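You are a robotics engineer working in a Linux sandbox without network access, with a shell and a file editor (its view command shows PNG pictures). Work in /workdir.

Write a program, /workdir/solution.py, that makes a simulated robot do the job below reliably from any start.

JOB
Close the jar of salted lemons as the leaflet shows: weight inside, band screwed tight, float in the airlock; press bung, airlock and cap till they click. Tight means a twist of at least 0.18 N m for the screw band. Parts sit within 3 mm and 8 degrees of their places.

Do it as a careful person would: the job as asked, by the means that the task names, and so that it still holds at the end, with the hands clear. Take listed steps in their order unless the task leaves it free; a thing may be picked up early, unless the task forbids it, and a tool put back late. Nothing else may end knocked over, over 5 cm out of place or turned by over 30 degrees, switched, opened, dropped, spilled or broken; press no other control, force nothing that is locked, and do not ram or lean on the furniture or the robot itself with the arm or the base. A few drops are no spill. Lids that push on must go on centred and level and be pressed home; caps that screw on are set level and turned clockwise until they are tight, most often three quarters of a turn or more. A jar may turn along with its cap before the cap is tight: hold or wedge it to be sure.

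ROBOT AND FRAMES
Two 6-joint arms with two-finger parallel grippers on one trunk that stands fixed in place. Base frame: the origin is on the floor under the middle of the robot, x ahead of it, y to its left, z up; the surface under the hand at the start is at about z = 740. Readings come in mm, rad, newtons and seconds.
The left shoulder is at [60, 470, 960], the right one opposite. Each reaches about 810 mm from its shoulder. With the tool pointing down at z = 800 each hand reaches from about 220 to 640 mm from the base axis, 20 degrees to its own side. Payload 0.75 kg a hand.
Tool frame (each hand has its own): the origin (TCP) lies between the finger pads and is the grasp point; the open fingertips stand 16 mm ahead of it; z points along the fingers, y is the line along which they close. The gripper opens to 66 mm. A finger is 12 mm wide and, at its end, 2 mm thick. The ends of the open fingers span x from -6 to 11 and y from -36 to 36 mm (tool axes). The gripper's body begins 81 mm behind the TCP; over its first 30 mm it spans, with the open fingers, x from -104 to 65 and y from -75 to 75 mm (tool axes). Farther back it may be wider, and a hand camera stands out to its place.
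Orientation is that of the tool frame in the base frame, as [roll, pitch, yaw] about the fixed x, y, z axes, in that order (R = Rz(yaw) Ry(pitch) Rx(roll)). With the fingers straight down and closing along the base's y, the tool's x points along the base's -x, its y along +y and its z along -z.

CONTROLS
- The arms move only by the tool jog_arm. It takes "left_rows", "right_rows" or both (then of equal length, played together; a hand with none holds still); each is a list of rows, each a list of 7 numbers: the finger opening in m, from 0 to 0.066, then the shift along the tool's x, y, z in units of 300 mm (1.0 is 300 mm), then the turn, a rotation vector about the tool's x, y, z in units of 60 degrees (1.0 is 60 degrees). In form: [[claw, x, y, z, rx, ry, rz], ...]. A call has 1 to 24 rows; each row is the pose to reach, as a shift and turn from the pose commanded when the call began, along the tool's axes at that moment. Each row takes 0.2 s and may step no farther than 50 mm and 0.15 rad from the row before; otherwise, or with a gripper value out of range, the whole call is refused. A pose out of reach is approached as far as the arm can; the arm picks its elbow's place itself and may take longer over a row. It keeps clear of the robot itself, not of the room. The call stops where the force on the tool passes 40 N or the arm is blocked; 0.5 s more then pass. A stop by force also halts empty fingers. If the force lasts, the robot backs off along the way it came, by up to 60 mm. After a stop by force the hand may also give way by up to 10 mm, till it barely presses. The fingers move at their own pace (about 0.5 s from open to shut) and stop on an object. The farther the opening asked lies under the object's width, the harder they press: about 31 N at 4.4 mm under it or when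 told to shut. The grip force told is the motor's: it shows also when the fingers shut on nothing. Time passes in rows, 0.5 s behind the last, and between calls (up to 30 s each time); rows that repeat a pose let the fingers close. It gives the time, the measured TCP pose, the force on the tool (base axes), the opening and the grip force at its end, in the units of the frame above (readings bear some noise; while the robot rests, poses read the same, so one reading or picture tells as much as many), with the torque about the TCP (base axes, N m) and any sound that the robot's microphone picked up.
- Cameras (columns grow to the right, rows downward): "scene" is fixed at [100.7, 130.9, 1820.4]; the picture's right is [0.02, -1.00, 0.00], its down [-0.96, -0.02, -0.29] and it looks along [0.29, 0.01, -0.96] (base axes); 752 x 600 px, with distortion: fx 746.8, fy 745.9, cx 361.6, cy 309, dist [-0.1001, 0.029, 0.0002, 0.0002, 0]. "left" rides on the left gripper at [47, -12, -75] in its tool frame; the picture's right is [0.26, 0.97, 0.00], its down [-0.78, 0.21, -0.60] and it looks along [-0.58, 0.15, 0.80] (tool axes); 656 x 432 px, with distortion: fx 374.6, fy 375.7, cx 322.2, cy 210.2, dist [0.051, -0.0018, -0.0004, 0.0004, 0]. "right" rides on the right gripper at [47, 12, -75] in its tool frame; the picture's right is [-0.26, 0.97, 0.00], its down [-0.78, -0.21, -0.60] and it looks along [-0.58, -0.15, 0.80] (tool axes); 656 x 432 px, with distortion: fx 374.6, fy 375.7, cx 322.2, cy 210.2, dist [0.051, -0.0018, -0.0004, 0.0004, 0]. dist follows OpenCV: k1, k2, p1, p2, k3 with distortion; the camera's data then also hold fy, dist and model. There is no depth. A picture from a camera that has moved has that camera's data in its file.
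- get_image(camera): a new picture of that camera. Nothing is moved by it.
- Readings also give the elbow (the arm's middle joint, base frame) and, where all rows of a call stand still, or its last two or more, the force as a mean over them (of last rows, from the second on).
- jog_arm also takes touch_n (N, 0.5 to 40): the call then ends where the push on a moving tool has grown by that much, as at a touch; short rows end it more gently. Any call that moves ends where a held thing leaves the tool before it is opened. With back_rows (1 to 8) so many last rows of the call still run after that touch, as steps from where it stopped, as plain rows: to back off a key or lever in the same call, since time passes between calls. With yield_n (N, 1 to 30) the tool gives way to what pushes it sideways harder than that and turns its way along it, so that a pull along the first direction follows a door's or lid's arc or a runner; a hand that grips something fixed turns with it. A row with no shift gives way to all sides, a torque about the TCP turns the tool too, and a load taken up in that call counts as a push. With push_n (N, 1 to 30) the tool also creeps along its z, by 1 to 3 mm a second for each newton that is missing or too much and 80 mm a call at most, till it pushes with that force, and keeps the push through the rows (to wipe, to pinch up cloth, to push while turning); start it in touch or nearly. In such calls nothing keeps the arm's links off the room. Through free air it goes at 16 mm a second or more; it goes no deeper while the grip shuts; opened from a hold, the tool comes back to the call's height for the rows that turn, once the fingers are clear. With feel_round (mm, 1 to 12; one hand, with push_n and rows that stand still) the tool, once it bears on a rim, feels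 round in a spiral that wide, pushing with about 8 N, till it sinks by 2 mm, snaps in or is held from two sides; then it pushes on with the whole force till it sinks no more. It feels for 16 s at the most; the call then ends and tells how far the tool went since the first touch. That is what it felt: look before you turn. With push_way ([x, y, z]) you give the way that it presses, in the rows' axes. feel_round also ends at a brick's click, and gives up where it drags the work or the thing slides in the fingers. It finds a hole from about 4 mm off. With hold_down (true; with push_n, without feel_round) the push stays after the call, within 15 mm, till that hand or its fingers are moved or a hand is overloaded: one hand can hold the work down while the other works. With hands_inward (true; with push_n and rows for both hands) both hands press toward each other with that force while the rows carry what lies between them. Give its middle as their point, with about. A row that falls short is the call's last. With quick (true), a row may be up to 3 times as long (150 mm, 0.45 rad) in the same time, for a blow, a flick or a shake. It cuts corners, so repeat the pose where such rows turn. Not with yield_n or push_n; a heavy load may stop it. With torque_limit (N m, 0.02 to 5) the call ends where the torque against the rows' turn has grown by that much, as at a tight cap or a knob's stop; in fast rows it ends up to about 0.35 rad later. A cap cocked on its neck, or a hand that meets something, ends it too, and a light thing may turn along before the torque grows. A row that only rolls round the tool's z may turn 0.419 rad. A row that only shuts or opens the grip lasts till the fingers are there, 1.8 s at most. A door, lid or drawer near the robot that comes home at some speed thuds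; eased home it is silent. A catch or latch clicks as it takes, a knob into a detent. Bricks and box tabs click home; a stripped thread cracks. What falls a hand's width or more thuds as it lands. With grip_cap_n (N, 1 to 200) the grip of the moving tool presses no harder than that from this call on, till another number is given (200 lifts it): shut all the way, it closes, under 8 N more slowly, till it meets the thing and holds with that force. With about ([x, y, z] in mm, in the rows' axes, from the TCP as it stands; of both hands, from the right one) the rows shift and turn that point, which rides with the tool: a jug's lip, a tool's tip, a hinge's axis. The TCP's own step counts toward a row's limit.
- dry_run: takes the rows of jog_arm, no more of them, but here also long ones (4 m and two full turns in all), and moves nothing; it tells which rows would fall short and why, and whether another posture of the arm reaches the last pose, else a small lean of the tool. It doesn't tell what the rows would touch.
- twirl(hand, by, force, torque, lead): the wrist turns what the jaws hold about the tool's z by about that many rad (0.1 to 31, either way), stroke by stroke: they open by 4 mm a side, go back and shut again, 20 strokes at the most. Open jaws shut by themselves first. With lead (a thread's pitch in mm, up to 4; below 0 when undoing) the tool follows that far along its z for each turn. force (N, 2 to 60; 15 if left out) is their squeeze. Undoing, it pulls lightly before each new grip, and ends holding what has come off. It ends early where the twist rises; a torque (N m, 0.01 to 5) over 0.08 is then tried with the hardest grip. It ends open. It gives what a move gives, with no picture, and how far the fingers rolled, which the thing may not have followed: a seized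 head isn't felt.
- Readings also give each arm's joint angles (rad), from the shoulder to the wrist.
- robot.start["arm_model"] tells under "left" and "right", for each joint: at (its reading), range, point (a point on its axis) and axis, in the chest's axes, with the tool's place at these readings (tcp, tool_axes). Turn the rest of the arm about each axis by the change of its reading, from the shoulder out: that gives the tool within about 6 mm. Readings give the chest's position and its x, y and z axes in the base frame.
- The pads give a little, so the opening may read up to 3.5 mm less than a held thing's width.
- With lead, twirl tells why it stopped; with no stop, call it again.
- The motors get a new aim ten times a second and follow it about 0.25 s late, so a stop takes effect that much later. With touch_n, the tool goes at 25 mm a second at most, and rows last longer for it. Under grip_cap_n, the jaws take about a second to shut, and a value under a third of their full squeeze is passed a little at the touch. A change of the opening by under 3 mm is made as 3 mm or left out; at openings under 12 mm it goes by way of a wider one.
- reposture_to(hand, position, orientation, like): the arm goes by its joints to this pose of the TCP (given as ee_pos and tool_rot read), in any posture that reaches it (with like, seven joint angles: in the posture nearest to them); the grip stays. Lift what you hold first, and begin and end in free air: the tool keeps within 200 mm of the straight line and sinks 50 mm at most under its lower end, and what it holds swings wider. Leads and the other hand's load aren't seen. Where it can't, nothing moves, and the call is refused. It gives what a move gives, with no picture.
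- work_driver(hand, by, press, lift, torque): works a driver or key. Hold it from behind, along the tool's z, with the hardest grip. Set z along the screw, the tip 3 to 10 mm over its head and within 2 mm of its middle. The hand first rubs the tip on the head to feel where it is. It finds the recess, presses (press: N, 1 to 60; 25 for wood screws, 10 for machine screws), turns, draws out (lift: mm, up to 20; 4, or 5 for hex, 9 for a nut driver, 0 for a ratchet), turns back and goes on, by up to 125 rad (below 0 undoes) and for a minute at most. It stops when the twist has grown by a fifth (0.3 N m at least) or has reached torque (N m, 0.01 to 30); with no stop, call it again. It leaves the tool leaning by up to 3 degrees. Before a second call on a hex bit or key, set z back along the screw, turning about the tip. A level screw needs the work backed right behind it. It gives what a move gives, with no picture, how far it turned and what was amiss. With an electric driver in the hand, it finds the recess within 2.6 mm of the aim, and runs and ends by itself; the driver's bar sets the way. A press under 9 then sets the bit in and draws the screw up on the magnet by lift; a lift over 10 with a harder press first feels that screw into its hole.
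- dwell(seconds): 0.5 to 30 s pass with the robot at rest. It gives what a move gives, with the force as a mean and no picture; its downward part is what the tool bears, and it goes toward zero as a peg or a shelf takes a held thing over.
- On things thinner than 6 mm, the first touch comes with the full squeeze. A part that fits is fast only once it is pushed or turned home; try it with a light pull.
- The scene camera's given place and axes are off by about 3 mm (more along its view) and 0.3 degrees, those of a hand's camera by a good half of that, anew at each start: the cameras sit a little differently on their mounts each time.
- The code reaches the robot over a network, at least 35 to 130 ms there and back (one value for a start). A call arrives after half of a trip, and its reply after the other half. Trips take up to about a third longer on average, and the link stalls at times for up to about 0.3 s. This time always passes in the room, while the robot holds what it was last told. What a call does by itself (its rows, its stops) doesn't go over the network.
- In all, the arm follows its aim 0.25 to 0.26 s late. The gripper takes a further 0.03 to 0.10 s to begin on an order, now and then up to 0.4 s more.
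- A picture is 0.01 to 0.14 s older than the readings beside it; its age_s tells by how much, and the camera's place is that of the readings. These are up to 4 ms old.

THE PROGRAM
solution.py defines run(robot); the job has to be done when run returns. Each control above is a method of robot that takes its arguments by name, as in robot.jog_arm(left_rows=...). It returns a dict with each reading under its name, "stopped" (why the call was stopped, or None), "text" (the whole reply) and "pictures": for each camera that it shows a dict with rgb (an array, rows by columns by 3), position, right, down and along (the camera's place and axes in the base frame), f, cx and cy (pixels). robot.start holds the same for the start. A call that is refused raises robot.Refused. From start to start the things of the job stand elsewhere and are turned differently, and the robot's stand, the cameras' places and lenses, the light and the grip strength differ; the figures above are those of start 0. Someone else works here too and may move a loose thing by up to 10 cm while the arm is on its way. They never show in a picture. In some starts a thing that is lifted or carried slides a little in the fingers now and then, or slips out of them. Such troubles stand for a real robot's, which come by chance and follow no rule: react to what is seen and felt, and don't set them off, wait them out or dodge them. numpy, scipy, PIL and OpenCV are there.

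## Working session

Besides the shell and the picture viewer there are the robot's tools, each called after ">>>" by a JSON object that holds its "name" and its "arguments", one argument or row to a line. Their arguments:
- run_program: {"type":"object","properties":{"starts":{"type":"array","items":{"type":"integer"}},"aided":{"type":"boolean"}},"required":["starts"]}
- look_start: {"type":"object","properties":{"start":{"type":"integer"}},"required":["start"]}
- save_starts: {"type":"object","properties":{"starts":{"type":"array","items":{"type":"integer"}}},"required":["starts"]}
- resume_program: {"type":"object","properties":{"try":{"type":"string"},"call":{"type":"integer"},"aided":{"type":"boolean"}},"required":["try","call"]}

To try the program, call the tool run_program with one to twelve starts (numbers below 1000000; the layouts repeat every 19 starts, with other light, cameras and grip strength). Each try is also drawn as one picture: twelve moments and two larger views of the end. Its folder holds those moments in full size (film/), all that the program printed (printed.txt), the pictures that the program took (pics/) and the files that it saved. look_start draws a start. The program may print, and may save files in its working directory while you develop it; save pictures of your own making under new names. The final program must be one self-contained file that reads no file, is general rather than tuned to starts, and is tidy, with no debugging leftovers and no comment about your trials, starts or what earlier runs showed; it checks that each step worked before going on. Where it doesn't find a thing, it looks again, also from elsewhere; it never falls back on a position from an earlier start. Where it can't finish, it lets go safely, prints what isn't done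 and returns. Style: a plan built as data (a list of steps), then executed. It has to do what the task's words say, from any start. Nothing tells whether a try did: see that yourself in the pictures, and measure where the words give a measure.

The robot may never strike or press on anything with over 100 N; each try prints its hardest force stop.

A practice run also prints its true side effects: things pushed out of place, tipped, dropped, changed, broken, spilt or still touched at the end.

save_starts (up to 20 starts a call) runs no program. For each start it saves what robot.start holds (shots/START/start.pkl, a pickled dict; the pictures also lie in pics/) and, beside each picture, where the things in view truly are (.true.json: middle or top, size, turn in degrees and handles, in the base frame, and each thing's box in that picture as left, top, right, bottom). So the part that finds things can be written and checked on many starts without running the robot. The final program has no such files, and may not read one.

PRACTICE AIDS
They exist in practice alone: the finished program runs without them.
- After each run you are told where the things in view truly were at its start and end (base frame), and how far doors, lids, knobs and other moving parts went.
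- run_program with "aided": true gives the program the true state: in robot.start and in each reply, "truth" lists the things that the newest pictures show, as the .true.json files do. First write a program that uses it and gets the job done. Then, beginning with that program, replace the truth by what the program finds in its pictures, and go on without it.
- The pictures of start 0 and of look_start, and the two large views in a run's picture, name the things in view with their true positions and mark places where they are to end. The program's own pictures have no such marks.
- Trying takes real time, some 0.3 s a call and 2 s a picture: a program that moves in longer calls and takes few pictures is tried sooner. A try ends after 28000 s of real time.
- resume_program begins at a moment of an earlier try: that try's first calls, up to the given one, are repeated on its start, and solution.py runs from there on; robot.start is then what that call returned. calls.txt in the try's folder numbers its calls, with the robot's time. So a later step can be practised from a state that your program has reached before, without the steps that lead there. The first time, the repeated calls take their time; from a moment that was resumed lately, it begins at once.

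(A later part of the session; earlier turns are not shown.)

View /workdir/tmp/a.png

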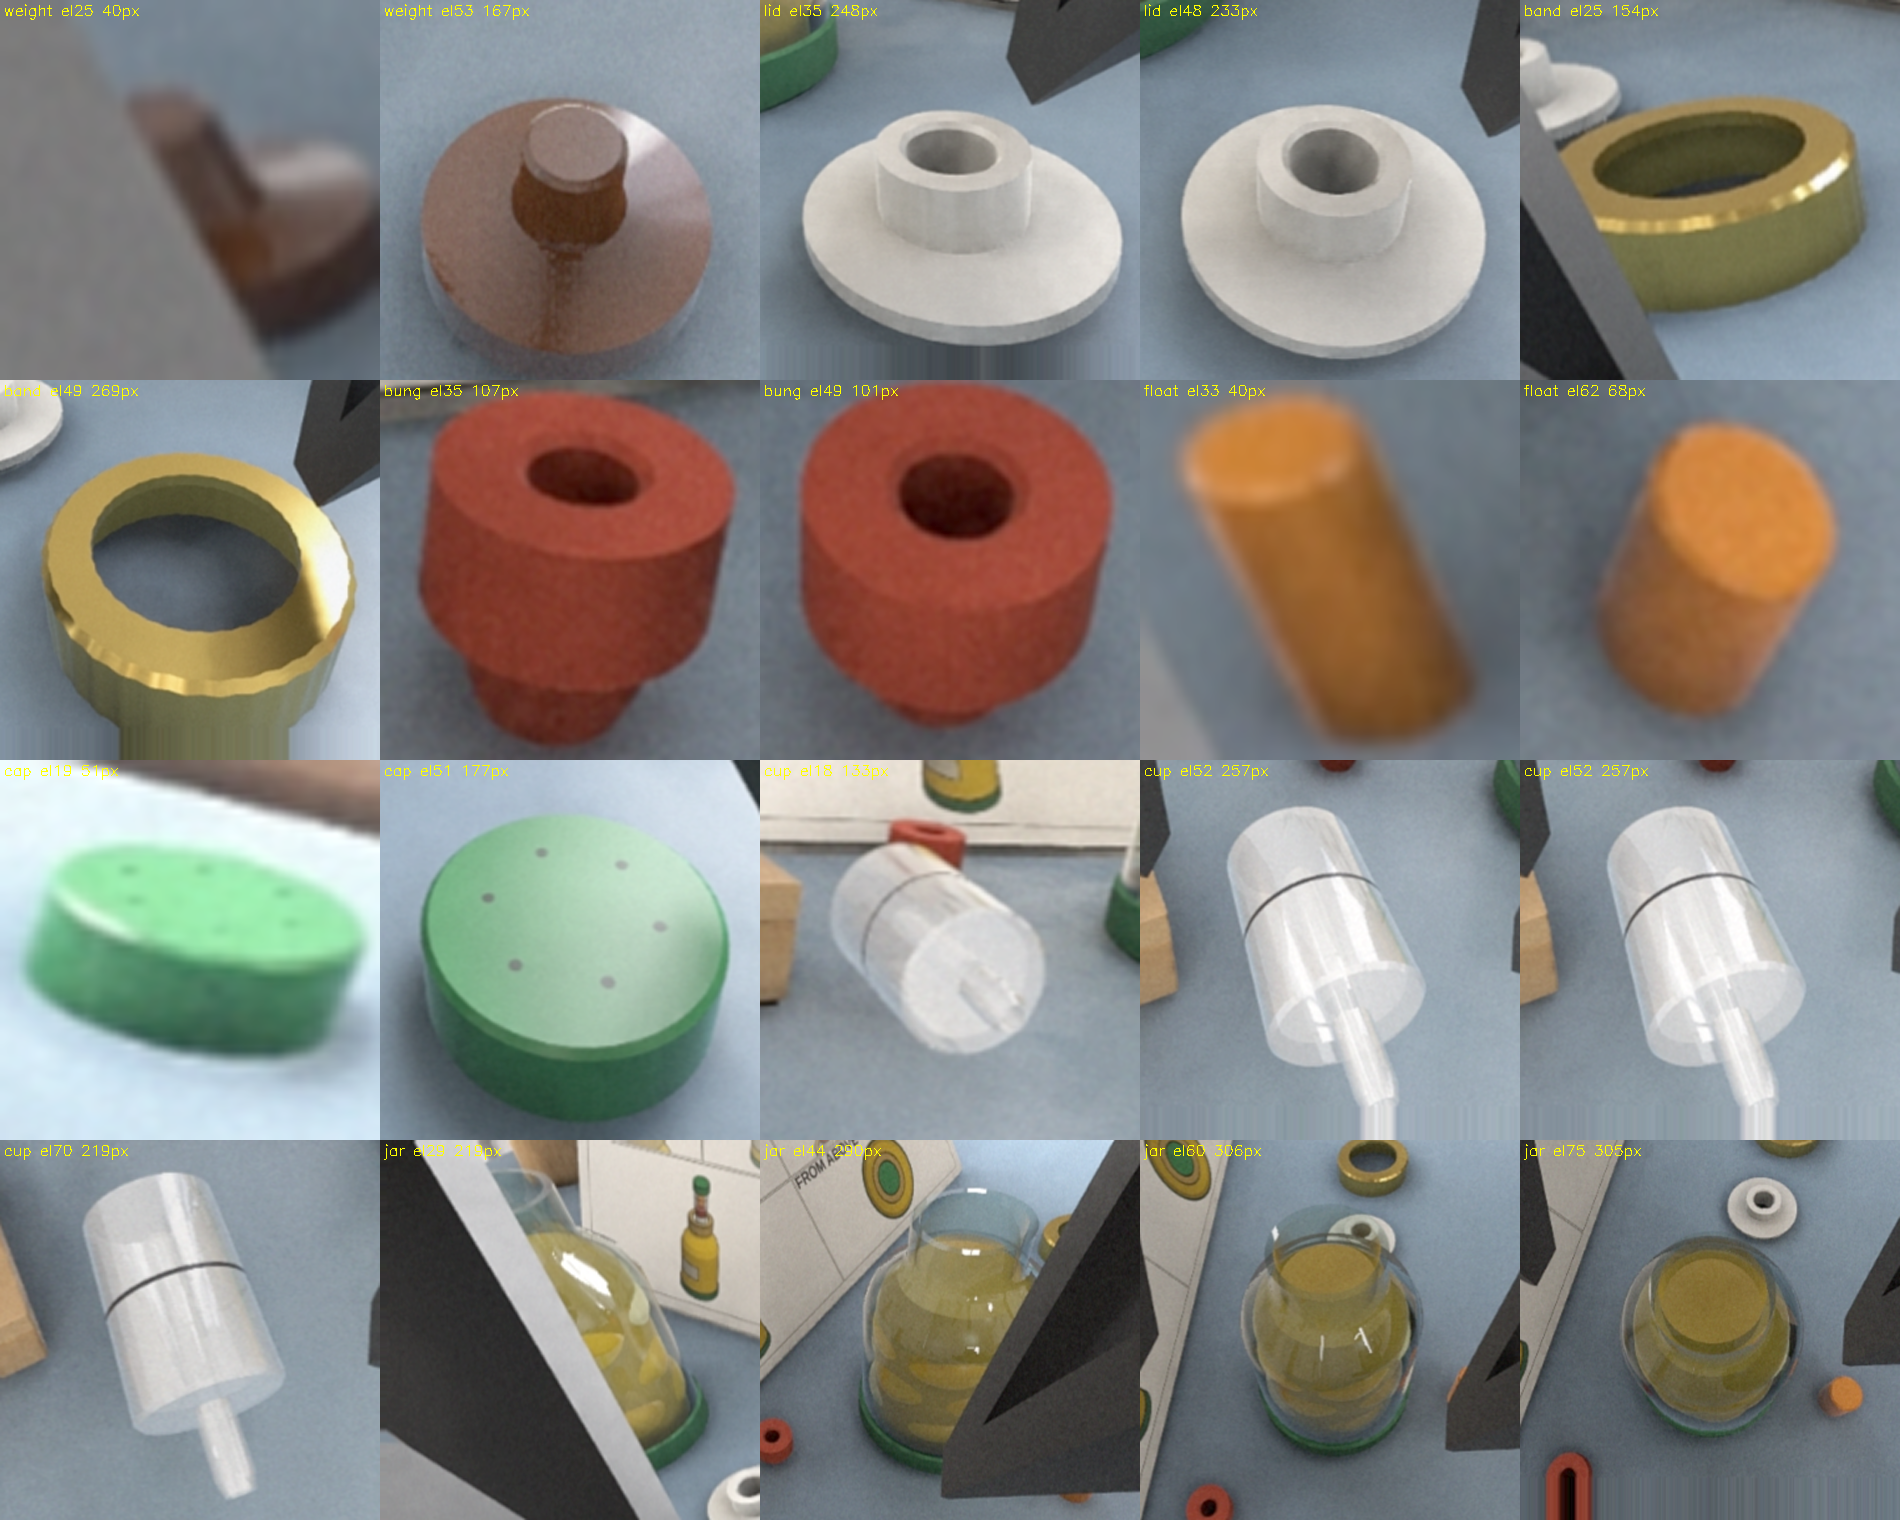

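```bash
cd /workdir; ls -la . dev runs | head -100; cat dev/kin.py; cat dev/mv.py
```

```text
.:
total 40
drwxr-xr-x  8 agent agent 4096 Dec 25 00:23 .
drwxr-xr-x 22 root  root  4096 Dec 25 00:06 ..
drwxr-xr-x  3 agent agent 4096 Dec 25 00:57 dev
drwxr-xr-x  2 agent agent 4096 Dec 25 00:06 pics
drwxr-xr-x 28 agent agent 4096 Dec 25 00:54 runs
drwxr-xr-x 21 agent agent 4096 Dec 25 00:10 shots
-rw-r--r--  1 agent agent  617 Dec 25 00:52 solution.py
drwxr-xr-x  3 agent agent 4096 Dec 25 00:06 start0
drwxr-xr-x  2 agent agent 4096 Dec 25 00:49 tmp

dev:
total 148
drwxr-xr-x 3 agent agent  4096 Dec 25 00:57 .
drwxr-xr-x 8 agent agent  4096 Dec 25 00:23 ..
drwxr-xr-x 2 agent agent  4096 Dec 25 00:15 __pycache__
-rw-r--r-- 1 agent agent   634 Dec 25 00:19 an1.py
-rw-r--r-- 1 agent agent  1177 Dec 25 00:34 an10.py
-rw-r--r-- 1 agent agent  1539 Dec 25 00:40 an11.py
-rw-r--r-- 1 agent agent   602 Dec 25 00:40 an12.py
-rw-r--r-- 1 agent agent   264 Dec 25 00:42 an13.py
-rw-r--r-- 1 agent agent   713 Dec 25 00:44 an14.py
-rw-r--r-- 1 agent agent  1668 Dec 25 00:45 an15.py
-rw-r--r-- 1 agent agent   822 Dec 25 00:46 an16.py
-rw-r--r-- 1 agent agent   758 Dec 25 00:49 an17.py
-rw-r--r-- 1 agent agent  1253 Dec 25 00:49 an18.py
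-rw-r--r-- 1 agent agent  2488 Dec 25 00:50 an19.py
-rw-r--r-- 1 agent agent  2151 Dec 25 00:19 an2.py
-rw-r--r-- 1 agent agent   368 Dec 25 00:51 an20.py
-rw-r--r-- 1 agent agent   466 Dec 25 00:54 an21.py
-rw-r--r-- 1 agent agent   915 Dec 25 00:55 an22.py
-rw-r--r-- 1 agent agent  1284 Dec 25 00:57 an23.py
-rw-r--r-- 1 agent agent  2091 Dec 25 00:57 an24.py
-rw-r--r-- 1 agent agent   845 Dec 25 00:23 an3.py
-rw-r--r-- 1 agent agent   995 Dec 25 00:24 an4.py
-rw-r--r-- 1 agent agent  1980 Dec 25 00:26 an5.py
-rw-r--r-- 1 agent agent   660 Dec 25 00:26 an6.py
-rw-r--r-- 1 agent agent   563 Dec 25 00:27 an7.py
-rw-r--r-- 1 agent agent   765 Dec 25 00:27 an8.py
-rw-r--r-- 1 agent agent   668 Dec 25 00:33 an9.py
-rw-r--r-- 1 agent agent  8456 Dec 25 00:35 ba.py
-rw-r--r-- 1 agent agent   331 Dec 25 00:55 data.py
-rw-r--r-- 1 agent agent  2710 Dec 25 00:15 kin.py
-rw-r--r-- 1 agent agent  1821 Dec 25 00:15 mv.py
-rw-r--r-- 1 agent agent   489 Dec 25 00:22 sheet.py
-rw-r--r-- 1 agent agent 10691 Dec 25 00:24 vis.py

runs:
total 112
drwxr-xr-x 28 agent agent 4096 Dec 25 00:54 .
drwxr-xr-x  8 agent agent 4096 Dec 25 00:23 ..
drwxr-xr-x  4 agent agent 4096 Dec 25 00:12 002_start0
drwxr-xr-x  4 agent agent 4096 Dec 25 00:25 003_start16
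drwxr-xr-x  4 agent agent 4096 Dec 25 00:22 004_start16
drwxr-xr-x  4 agent agent 4096 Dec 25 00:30 005_start16
drwxr-xr-x  4 agent agent 4096 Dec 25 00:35 006_start16
drwxr-xr-x  4 agent agent 4096 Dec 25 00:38 007_start16
drwxr-xr-x  4 agent agent 4096 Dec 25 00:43 008_start16
drwxr-xr-x  4 agent agent 4096 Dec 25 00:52 009_start19
drwxr-xr-x  4 agent agent 4096 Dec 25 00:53 009_start20
drwxr-xr-x  4 agent agent 4096 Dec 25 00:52 009_start21
drwxr-xr-x  4 agent agent 4096 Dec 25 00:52 009_start22
drwxr-xr-x  4 agent agent 4096 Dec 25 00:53 009_start23
drwxr-xr-x  4 agent agent 4096 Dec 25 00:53 009_start24
drwxr-xr-x  4 agent agent 4096 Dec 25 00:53 009_start25
drwxr-xr-x  4 agent agent 4096 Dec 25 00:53 009_start26
drwxr-xr-x  4 agent agent 4096 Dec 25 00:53 009_start27
drwxr-xr-x  4 agent agent 4096 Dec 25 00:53 009_start28
drwxr-xr-x  4 agent agent 4096 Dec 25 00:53 009_start29
drwxr-xr-x  4 agent agent 4096 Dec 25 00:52 009_start30
drwxr-xr-x  4 agent agent 4096 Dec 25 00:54 010_start31
drwxr-xr-x  4 agent agent 4096 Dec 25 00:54 010_start32
drwxr-xr-x  4 agent agent 4096 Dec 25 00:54 010_start33
drwxr-xr-x  4 agent agent 4096 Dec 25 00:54 010_start34
drwxr-xr-x  4 agent agent 4096 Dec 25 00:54 010_start35
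drwxr-xr-x  4 agent agent 4096 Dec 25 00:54 010_start36
drwxr-xr-x  4 agent agent 4096 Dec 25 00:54 010_start37
import numpy as np
from scipy.spatial.transform import Rotation as Ro

SIDE = {'left': 1.0, 'right': -1.0}
UPPER, BEND, FORE, HAND = float(np.hypot(60, 300)), float(np.arctan2(60, 300)), 300.0, 199.7
LO = np.array([-3.054, -1.815, 0.035, -3.054, -1.833, -3.054])
HI = np.array([3.054, 1.222, 3.107, 3.054, 2.199, 3.054])
def rv(v): return Ro.from_rotvec(v).as_matrix()
def vr(R): return Ro.from_matrix(R).as_rotvec()
def Rz(a): c, s = np.cos(a), np.sin(a); return np.array([[c, -s, 0], [s, c, 0], [0, 0, 1.]])
def Ry(a): c, s = np.cos(a), np.sin(a); return np.array([[c, 0, s], [0, 1, 0], [-s, 0, c]])
def Rx(a): c, s = np.cos(a), np.sin(a); return np.array([[1, 0, 0], [0, c, -s], [0, s, c]])
def T_(R, p):
    T = np.eye(4); T[:3, :3] = R; T[:3, 3] = p; return T
def inv(T): return T_(T[:3, :3].T, -T[:3, :3].T @ T[:3, 3])
def shoulder(h): return np.array([60., 470. * SIDE[h], 960.])
def chain(h, q):
    m = -SIDE[h]
    R1 = Rz(m * q[0]); p0 = shoulder(h)
    p1 = p0 + R1 @ Ry(q[1] + BEND) @ [0, 0, UPPER]
    R3 = R1 @ Ry(q[1] + q[2])
    p2 = p1 + R3[:, 2] * FORE
    R4 = R3 @ Rz(m * q[3]); R5 = R4 @ Ry(q[4]); R6 = R5 @ Rz(m * q[5])
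    p3 = p2 + R6[:, 2] * HAND
    axes = np.array([[0, 0, m], R1[:, 1], R1[:, 1], m * R3[:, 2], R4[:, 1], m * R5[:, 2]])
    pts = np.array([p0, p0, p1, p2, p2, p2])
    return T_(R6, p3), axes, pts
def fk(h, q): return chain(h, q)[0]
def jac(h, q):
    T, a, p = chain(h, q)
    return np.vstack([np.cross(a, T[:3, 3] - p).T, a.T])
def wrap(a): return (a + np.pi) % (2 * np.pi) - np.pi
def ik(h, T, near=None):
    m = -SIDE[h]
    w = T[:3, 3] - HAND * T[:3, 2] - shoulder(h)
    az = np.arctan2(w[1], w[0]); r = np.hypot(w[0], w[1]); d = np.hypot(r, w[2])
    c = (d * d - UPPER ** 2 - FORE ** 2) / (2 * UPPER * FORE)
    if abs(c) > 1: return None
    e = np.arccos(c)
    a = np.arctan2(r, w[2]) - np.arctan2(FORE * np.sin(e), UPPER + FORE * np.cos(e))
    q1, q2 = a - BEND, e + BEND
    M = (Rz(az) @ Ry(q1 + q2)).T @ T[:3, :3]
    b = np.arccos(np.clip(M[2, 2], -1, 1)); a4 = np.arctan2(M[1, 2], M[0, 2]); a6 = np.arctan2(M[2, 1], -M[2, 0])
    s = [np.array([m * az, q1, q2, m * a4, b, m * a6]), np.array([m * az, q1, q2, wrap(m * a4 + np.pi), -b, wrap(m * a6 + np.pi)])]
    if near is None: return min(s, key=lambda q: abs(q[3]))
    s = [near + wrap(q - near) for q in s]
    return min(s, key=lambda q: np.abs(q - near).sum())
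def read_pose(r, h): return T_(Ro.from_euler('xyz', r[h + '_tool_rot']).as_matrix(), r[h + '_ee_pos'])
def read_q(r, h): return np.delete(np.array(r[h + '_joint angles']), 2)
def tool_R(az, lean, roll=0.0):
    """fingers point down, leaning outward by lean toward azimuth az"""
    return Rz(az) @ Ry(np.pi - lean) @ Rz(roll)
import numpy as np, pickle
from kin import *
class Bot:
    def __init__(s, robot):
        s.robot = robot; s.r = robot.start; s.log = []
        s.cmd = {h: read_pose(s.r, h) for h in SIDE}; s.grip = {h: 66. for h in SIDE}
    def note(s, kind, h, r, **k):
        s.log.append(dict(kind=kind, h=h, cmd=s.cmd[h].copy(), r={a: b for a, b in r.items() if a != 'text'}, **k))
    def jump(s, h, T):
        q = ik(h, T)
        s.r = s.robot.reposture_to(hand=h, position=[float(x) for x in T[:3, 3]], orientation=[float(x) for x in Ro.from_matrix(T[:3, :3]).as_euler('xyz')], like=[float(x) for x in np.insert(q, 2, 0)])
        s.cmd[h] = T.copy(); s.note('jump', h, s.r); return s.r
    def line(s, h, T, step=30., ang=0.12, hold=0, grip=None, **kw):
        if grip is not None: s.grip[h] = grip
        D = inv(s.cmd[h]) @ T; v = vr(D[:3, :3])
        n = int(max(1, np.ceil(np.linalg.norm(D[:3, 3]) / step), np.ceil(np.linalg.norm(v) / ang)))
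        if n + hold > 24:
            f = 20 / n
            s.line(h, s.cmd[h] @ T_(rv(v * f), D[:3, 3] * f), step, ang, **kw)
            return s.line(h, T, step, ang, hold, **kw)
        rows = [[s.grip[h] / 1000] + [float(x) for x in np.r_[D[:3, 3] / 300, v / (np.pi / 3)] * min(1, (i + 1) / n)] for i in range(n + hold)]
        s.r = s.robot.jog_arm(**{h + '_rows': rows}, **kw)
        s.cmd[h] = T.copy(); s.note('line', h, s.r, n=n, hold=hold)
        if s.r['stopped']: print('STOPPED', s.r['stopped'])
        return s.r
    def pic(s, cam, h=None, **k):
        r = s.robot.get_image(camera=cam)
        s.note('pic', h or (cam if cam != 'scene' else 'left'), r, cam=cam, last={a: b for a, b in s.r.items() if a not in ('text', 'pictures', 'truth')}, **k)
        return r['pictures'][cam]
    def save(s, name='log.pkl'): pickle.dump(s.log, open(name, 'wb'))
```

```bash
cd /workdir; cat dev/vis.py; cat dev/data.py; cat solution.py
```

```text
import numpy as np, cv2
from kin import *

class Shape:
    def __init__(s, outline, rings, sides, solid=True):
        s.outline = np.array(outline, float); s.rings = np.array(rings, float); s.sides = np.array(sides, float).reshape(-1, 4)
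        s.radius, s.z0, s.z1 = s.outline[:, 0].max(), s.outline[:, 1].min(), s.outline[:, 1].max()
        g = np.zeros((int((s.z1 - s.z0) * 4) + 9, int(s.radius * 4) + 9), np.uint8)
        poly = s.outline.copy(); poly[poly[:, 0] == 0, 0] = -2
        cv2.fillPoly(g, [np.round((poly + [1, 1 - s.z0]) * 4 * 16).astype(np.int32)], 1, shift=4)
        s.core = cv2.erode(g, np.ones((3, 3), np.uint8)).astype(bool); s.solid = solid
    def blocks(s, P, eye):
        d = eye - P; L = np.linalg.norm(d, axis=1, keepdims=True); d /= L
        c = np.array([0, 0, (s.z0 + s.z1) / 2]); rad = np.hypot(s.radius, (s.z1 - s.z0) / 2)
        mid = ((c - P) * d).sum(1, keepdims=True)
        t0, t1 = np.maximum(mid - rad, 0.8), np.minimum(mid + rad, L)
        t = t0 + np.maximum(t1 - t0, 0) * np.linspace(0, 1, 48) ** 1.5
        Q = P[:, None] + t[..., None] * d[:, None]
        i = np.clip(((Q[..., 2] - s.z0 + 1) * 4 + .5).astype(int), 0, s.core.shape[0] - 1)
        j = np.clip(((np.hypot(Q[..., 0], Q[..., 1]) + 1) * 4 + .5).astype(int), 0, s.core.shape[1] - 1)
        return s.core[i, j].any(1)
    def edges(s, eye, step):
        P, Tn, K = [], [], []
        for k, (r, z) in enumerate(s.rings[:, :2]):
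            n = int(np.clip(2 * np.pi * r / step, 12, 120)); a = np.arange(n) * 2 * np.pi / n
            P.append(np.c_[r * np.cos(a), r * np.sin(a), 0 * a + z]); Tn.append(np.c_[-np.sin(a), np.cos(a), 0 * a]); K.append(np.full(n, k))
        rho, az = np.hypot(eye[0], eye[1]), np.arctan2(eye[1], eye[0])
        for k, (r0, z0, r1, z1) in enumerate(s.sides):
            m = (r1 - r0) / (z1 - z0); c = (r0 + m * (eye[2] - z0)) / max(rho, 1e-6)
            if abs(c) >= 1: continue
            n = int(np.clip(abs(z1 - z0) * rho / np.linalg.norm(eye) / step, 1, 40)); t = (np.arange(n) + .5) / n
            for sg in (-1, 1):
                a = az + sg * np.arccos(c); r = r0 + t * (r1 - r0)
                P.append(np.c_[r * np.cos(a), r * np.sin(a), z0 + t * (z1 - z0)]); Tn.append(np.tile([m * np.cos(a), m * np.sin(a), 1], (n, 1))); K.append(np.full(n, 100 + k))
        P, Tn, K = np.vstack(P), np.vstack(Tn), np.concatenate(K)
        ok = ~s.blocks(P, eye) if s.solid else np.ones(len(P), bool)
        return P[ok], Tn[ok], K[ok]

class Pic:
    def __init__(s, p):
        U, _, V = np.linalg.svd(np.c_[p['right'], p['down'], p['along']])
        s.pose = T_(U @ V, p['position']); s.rgb = p['rgb']; s.h, s.w = s.rgb.shape[:2]
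        s.f = np.array([p['f'], p.get('fy', p['f'])]); s.c = np.array([p['cx'], p['cy']]); s.k = np.array(p.get('dist', np.zeros(5)), float)
        s.img = cv2.GaussianBlur(np.log(s.rgb.astype(np.float32) + 25), (0, 0), 0.7)
    def px(s, Y):
        z = np.maximum(Y[..., 2], 1.); x = np.clip(Y[..., 0] / z, -1.5, 1.5); y = np.clip(Y[..., 1] / z, -1.5, 1.5); r2 = x * x + y * y; k = s.k
        g = 1 + k[0] * r2 + k[1] * r2 * r2
        return np.stack([x * g + 2 * k[2] * x * y + k[3] * (r2 + 2 * x * x), y * g + k[2] * (r2 + 2 * y * y) + 2 * k[3] * x * y], -1) * s.f + s.c
    def ray(s, u):
        K = np.array([[s.f[0], 0, s.c[0]], [0, s.f[1], s.c[1]], [0, 0, 1]])
        x = cv2.undistortPoints(np.asarray(u, float).reshape(-1, 1, 2), K, s.k).reshape(-1, 2)
        return np.c_[x, np.ones(len(x))]
    def across(s, u, n, reach):
        o = np.arange(-reach - 1, reach + 1.01, 0.5, dtype=np.float32); t = np.c_[-n[:, 1], n[:, 0]]; acc = 0
        for a in (-1.5, 0, 1.5):
            m = ((u + a * t)[:, None] + o[:, None] * n[:, None]).astype(np.float32)
            acc = acc + cv2.remap(s.img, m[..., 0], m[..., 1], cv2.INTER_LINEAR, borderMode=cv2.BORDER_REPLICATE)
        return np.linalg.norm(acc[:, 4:] - acc[:, :-4], axis=2) / 3
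def app(T, P): return P @ T[:3, :3].T + T[:3, 3]
def cyl(r, z0, z1): return [r, z0, r, z1]
SH = dict(
 weight=Shape([(0,0),(20,0),(20,6),(7,8),(7,23),(0,23)], [(20,0.5),(20,6),(6.6,23)], [cyl(20,0,6),cyl(7,9,22)]),
 lid=Shape([(7,0),(20,0),(20,5),(25.5,5),(25.5,8),(12,8),(12,20),(7,20)], [(25.5,5),(25.5,8),(12,20),(7,20),(12,8)], [cyl(12,8,20)]),
 band=Shape([(26,0),(29.5,0),(29.5,17),(28.5,18),(19.5,18),(19.5,16),(26,16)], [(29.5,0),(29,17.5),(19.5,18)], [cyl(29.5,0,17)]),
 bung=Shape([(4,0),(6.5,0),(7,10),(11.3,10),(11.3,21),(4,21)], [(6.5,0),(11.3,10),(11.3,21),(4.2,21)], [cyl(11.3,10,21),[6.5,0,7,10]]),
 float=Shape([(0,0),(9,0),(9,33),(0,33)], [(9,0),(9,32.5)], [cyl(9,0,33)]),
 cap=Shape([(0,0),(19.5,0),(19.5,12),(18.5,13),(0,13)], [(19.5,0),(19,12.6)], [cyl(19.5,0,12)]),
 jar=Shape([(0,0),(47,0),(47,12),(44,12),(44,90),(25,115),(25,135),(22,135),(22,110),(0,110)], [(47,0),(47,12)], [cyl(47,0,12)]),
 cup=Shape([(0,0),(4,0),(4,20),(16,20),(16,62),(0,62)], [(16,20),(16,62),(16,46),(3.5,0)], [cyl(16,20,62),cyl(4,2,20)]),
)
NAMES = {'lemon jar':'jar','brown weight':'weight','white jar lid':'lid','orange float':'float','screw band':'band','red bung':'bung','airlock cup':'cup','green airlock cap':'cap'}
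def truth_pose(t):
    c = np.array(t['centre']); 
    if t['tilt'] < 2: return T_(np.eye(3), [c[0], c[1], t['foot_top_z'][0]])
    return None
def outline_px(pic, shape, T, steppx=4.):
    """T: object pose in camera frame"""
    eye = inv(T)[:3, 3]
    P, Tn, K = shape.edges(eye, steppx * np.linalg.norm(eye - [0, 0, shape.z1 / 2]) / pic.f[0])
    Y = app(T, P); u = pic.px(Y); t = pic.px(Y + 0.2 * Tn @ T[:3, :3].T) - u
    n = np.c_[t[:, 1], -t[:, 0]] / (np.linalg.norm(t, axis=1, keepdims=True) + 1e-9)
    ok = (u[:, 0] > 2) & (u[:, 1] > 2) & (u[:, 0] < pic.w - 3) & (u[:, 1] < pic.h - 3) & (Y[:, 2] > 20)
    return P[ok], u[ok], n[ok], K[ok]
def draw(pic, items, scale=1, img=None):
    im = cv2.resize(pic.rgb, None, fx=scale, fy=scale, interpolation=cv2.INTER_CUBIC) if img is None else img
    for shape, T in items:
        for u in outline_px(pic, shape, T, 5.)[1]: cv2.circle(im, tuple(np.round(((u + .5) * scale - .5) * 16).astype(int)), 14, (255, 0, 255), -1, cv2.LINE_AA, 4)
    return im
def solve(pic, model, sig, reach=(12, 5, 2.5, 2), rng=np.random.default_rng(0), mask=None, tries=1500, x0=None):
    """model(x) -> list of (shape, pose in camera); x has prior N(0,sig)"""
    sig = np.array(sig, float); x = np.zeros(len(sig)) if x0 is None else np.array(x0, float)
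    for K in reach:
        its = model(x); S = [outline_px(pic, sh, T) for sh, T in its]
        u, n = np.vstack([a[1] for a in S]), np.vstack([a[2] for a in S])
        if len(u) < 8: return x, 0, None
        J = np.zeros((len(u), len(x)))
        for k in range(len(x)):
            d = np.zeros(len(x)); d[k] = sig[k] * 1e-3
            J[:, k] = ((np.vstack([pic.px(app(T, a[0])) for a, (sh, T) in zip(S, model(x + d))]) - u) * n).sum(1) / d[k]
        g = pic.across(u, n, K); g = g / (g + 0.12)
        if mask is not None: g *= ~mask[u[:, 1].astype(int), u[:, 0].astype(int)][:, None]
        o = np.arange(g.shape[1]) * .5 - K; ii = np.arange(len(u)); dx = np.zeros(len(x))
        if K > 3:
            gs = cv2.GaussianBlur(g, (0, 0), sigmaX=K / 4, sigmaY=0.01); gs = gs - gs.mean(1, keepdims=True); gs[:, [0, -1]] = 0
            C = np.linalg.inv(J.T @ J / len(u) / (K / 2) ** 2 * 2 + np.diag(1 / sig ** 2)); Lc = np.linalg.cholesky(C)
            for sc in (1.2, .6, .3, .15):
                D = dx + rng.normal(size=(tries, len(x))) @ Lc.T * sc; D[0] = dx
                v = gs[ii, np.clip((D @ J.T + K) * 2 + .5, 0, len(o) - 1).astype(int)].sum(1) - 0.5 * (((x + D) / sig) ** 2).sum(1) * .3
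                dx = D[np.argmax(v)]
        pk = (g[:, 1:-1] >= g[:, :-2]) & (g[:, 1:-1] > g[:, 2:]); den = g[:, :-2] - 2 * g[:, 1:-1] + g[:, 2:]
        pos = o[1:-1] + .25 * (g[:, :-2] - g[:, 2:]) / np.minimum(den, -1e-6)
        for w in (1.5, 1.0, 0.7, 0.7):
            wt = pk * g[:, 1:-1] ** 2 / (1 + ((pos - (J @ dx)[:, None]) / w) ** 2) ** 2
            j = wt.argmax(1); W = wt[ii, j] * 2; e = np.where(W > 0, pos[ii, j], 0)
            H = J.T @ (J * W[:, None]) + np.diag(1 / sig ** 2)
            dx = np.linalg.solve(H, J.T @ (W * e) - x / sig ** 2)
        x = x + dx
    res = e - J @ dx
    return x, float(np.mean(g[ii, j + 1] * (np.abs(res) < 1) * (W > 0))), dict(H=H, res=res, W=W, S=S)
def field(pic):
    if not hasattr(pic, 'F'):
        gx, gy = cv2.Sobel(pic.img, -1, 1, 0) / 4, cv2.Sobel(pic.img, -1, 0, 1) / 4
        a, b, m = (gx * gx - gy * gy).sum(2), 2 * (gx * gy).sum(2), np.sqrt((gx * gx + gy * gy).sum(2))
        pic.F = np.dstack([a, b]) / (m * (m + 0.12) + 1e-6)[..., None]
    return pic.F
def shift_search(pic, u, n, reach, blur=1.5, mask=None):
    F = field(pic) if mask is None else field(pic) * ~mask[..., None]
    F = np.pad(cv2.GaussianBlur(F, (0, 0), blur), ((reach, reach), (reach, reach), (0, 0)))
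    i = np.round(u).astype(int); lo, hi = i.min(0), i.max(0) + 1
    t = np.zeros((hi[1] - lo[1], hi[0] - lo[0], 2), np.float32)
    np.add.at(t, (i[:, 1] - lo[1], i[:, 0] - lo[0]), np.c_[n[:, 0] ** 2 - n[:, 1] ** 2, 2 * n[:, 0] * n[:, 1]])
    m = cv2.matchTemplate(F[lo[1]:hi[1] + 2 * reach, lo[0]:hi[0] + 2 * reach], t, cv2.TM_CCORR) / len(u)
    j = np.unravel_index(m.argmax(), m.shape)
    return np.array([j[1] - reach, j[0] - reach], float), m[j]
def finger_mask(h):
    m = np.zeros((432, 656), np.uint8)
    L = np.array([[0, 92], [203, 86], [205, 132], [30, 432], [0, 432]]); R = np.array([[447, 150], [656, 270], [656, 432], [470, 432], [428, 185]])
    for p in (L, R):
        if h == 'right': p = p * [-1, 1] + [644, 0]; p[p[:, 0] == 644, 0] = 656
        cv2.fillPoly(m, [p.astype(np.int32)], 1)
    return m.astype(bool)
def cam_fit(pic, truth, mask, sig=(.06, .06, .06, 15, 15, 15)):
    objs = [(SH[NAMES[t['name']]], truth_pose(t)) for t in truth if t['name'] in NAMES and truth_pose(t) is not None]
    mid = np.array([0, 0, 250.]); Ci = inv(pic.pose)
    def G(x): R = rv(x[:3]); return T_(R, x[3:] + mid - R @ mid) @ Ci
    model = lambda x: [(s, G(x) @ T) for s, T in objs]
    best = (-1,)
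    for roll in np.arange(-.09, .091, .03):
      for dz in (-10, 0, 10):
        x = np.array([0, 0, roll, 0, 0, dz]); S = [outline_px(pic, s, T) for s, T in model(x)]
        u, n = np.vstack([a[1] for a in S]), np.vstack([a[2] for a in S])
        if len(u) < 30: return None
        d, v = shift_search(pic, u, n, 60, 2.5, mask)
        if v > best[0]: x[3:5] = d / pic.f * 280; best = (v, x)
    x, sc, info = solve(pic, model, sig, x0=best[1], mask=mask, reach=(10, 6, 4, 2.5, 2))
    if info is None: return None
    return inv(G(x)), sc, info, model(x), x
import pickle,glob,json,numpy as np
def survey(s):
    d=glob.glob(f'/workdir/runs/0*_start{s}/log.pkl')[0]; L=[e for e in pickle.load(open(d,'rb')) if e['kind']=='pic']
    st=pickle.load(open(d.replace('log','start'),'rb')); th={}
    for e in [dict(r=st)]+L:
        for t in e['r']['truth']: th[t['name']]=t
    return st,L,th
import sys; sys.path.insert(0, '/workdir/dev')
from mv import *
def run(robot):
    b = Bot(robot)
    pickle.dump(robot.start, open('start.pkl', 'wb'))
    park = {h: T_(tool_R(-SIDE[h]*0.3, 0.0), [270, 440*SIDE[h], 1040]) for h in SIDE}
    for h in SIDE: b.jump(h, park[h])
    b.pic('scene', name='survey')
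    for h, s in SIDE.items():
        for x, y, z, az, lean in ((350, 340, 980, 0.15, -0.1), (320, 120, 980, 0.0, -0.1), (300, 200, 970, -0.9, 0.1), (500, 260, 990, -1.8, 0.0)):
            b.jump(h, T_(tool_R(az * s, lean), [x, y * s, z])); b.pic(h, name='survey')
        b.jump(h, park[h])
    b.save()
```

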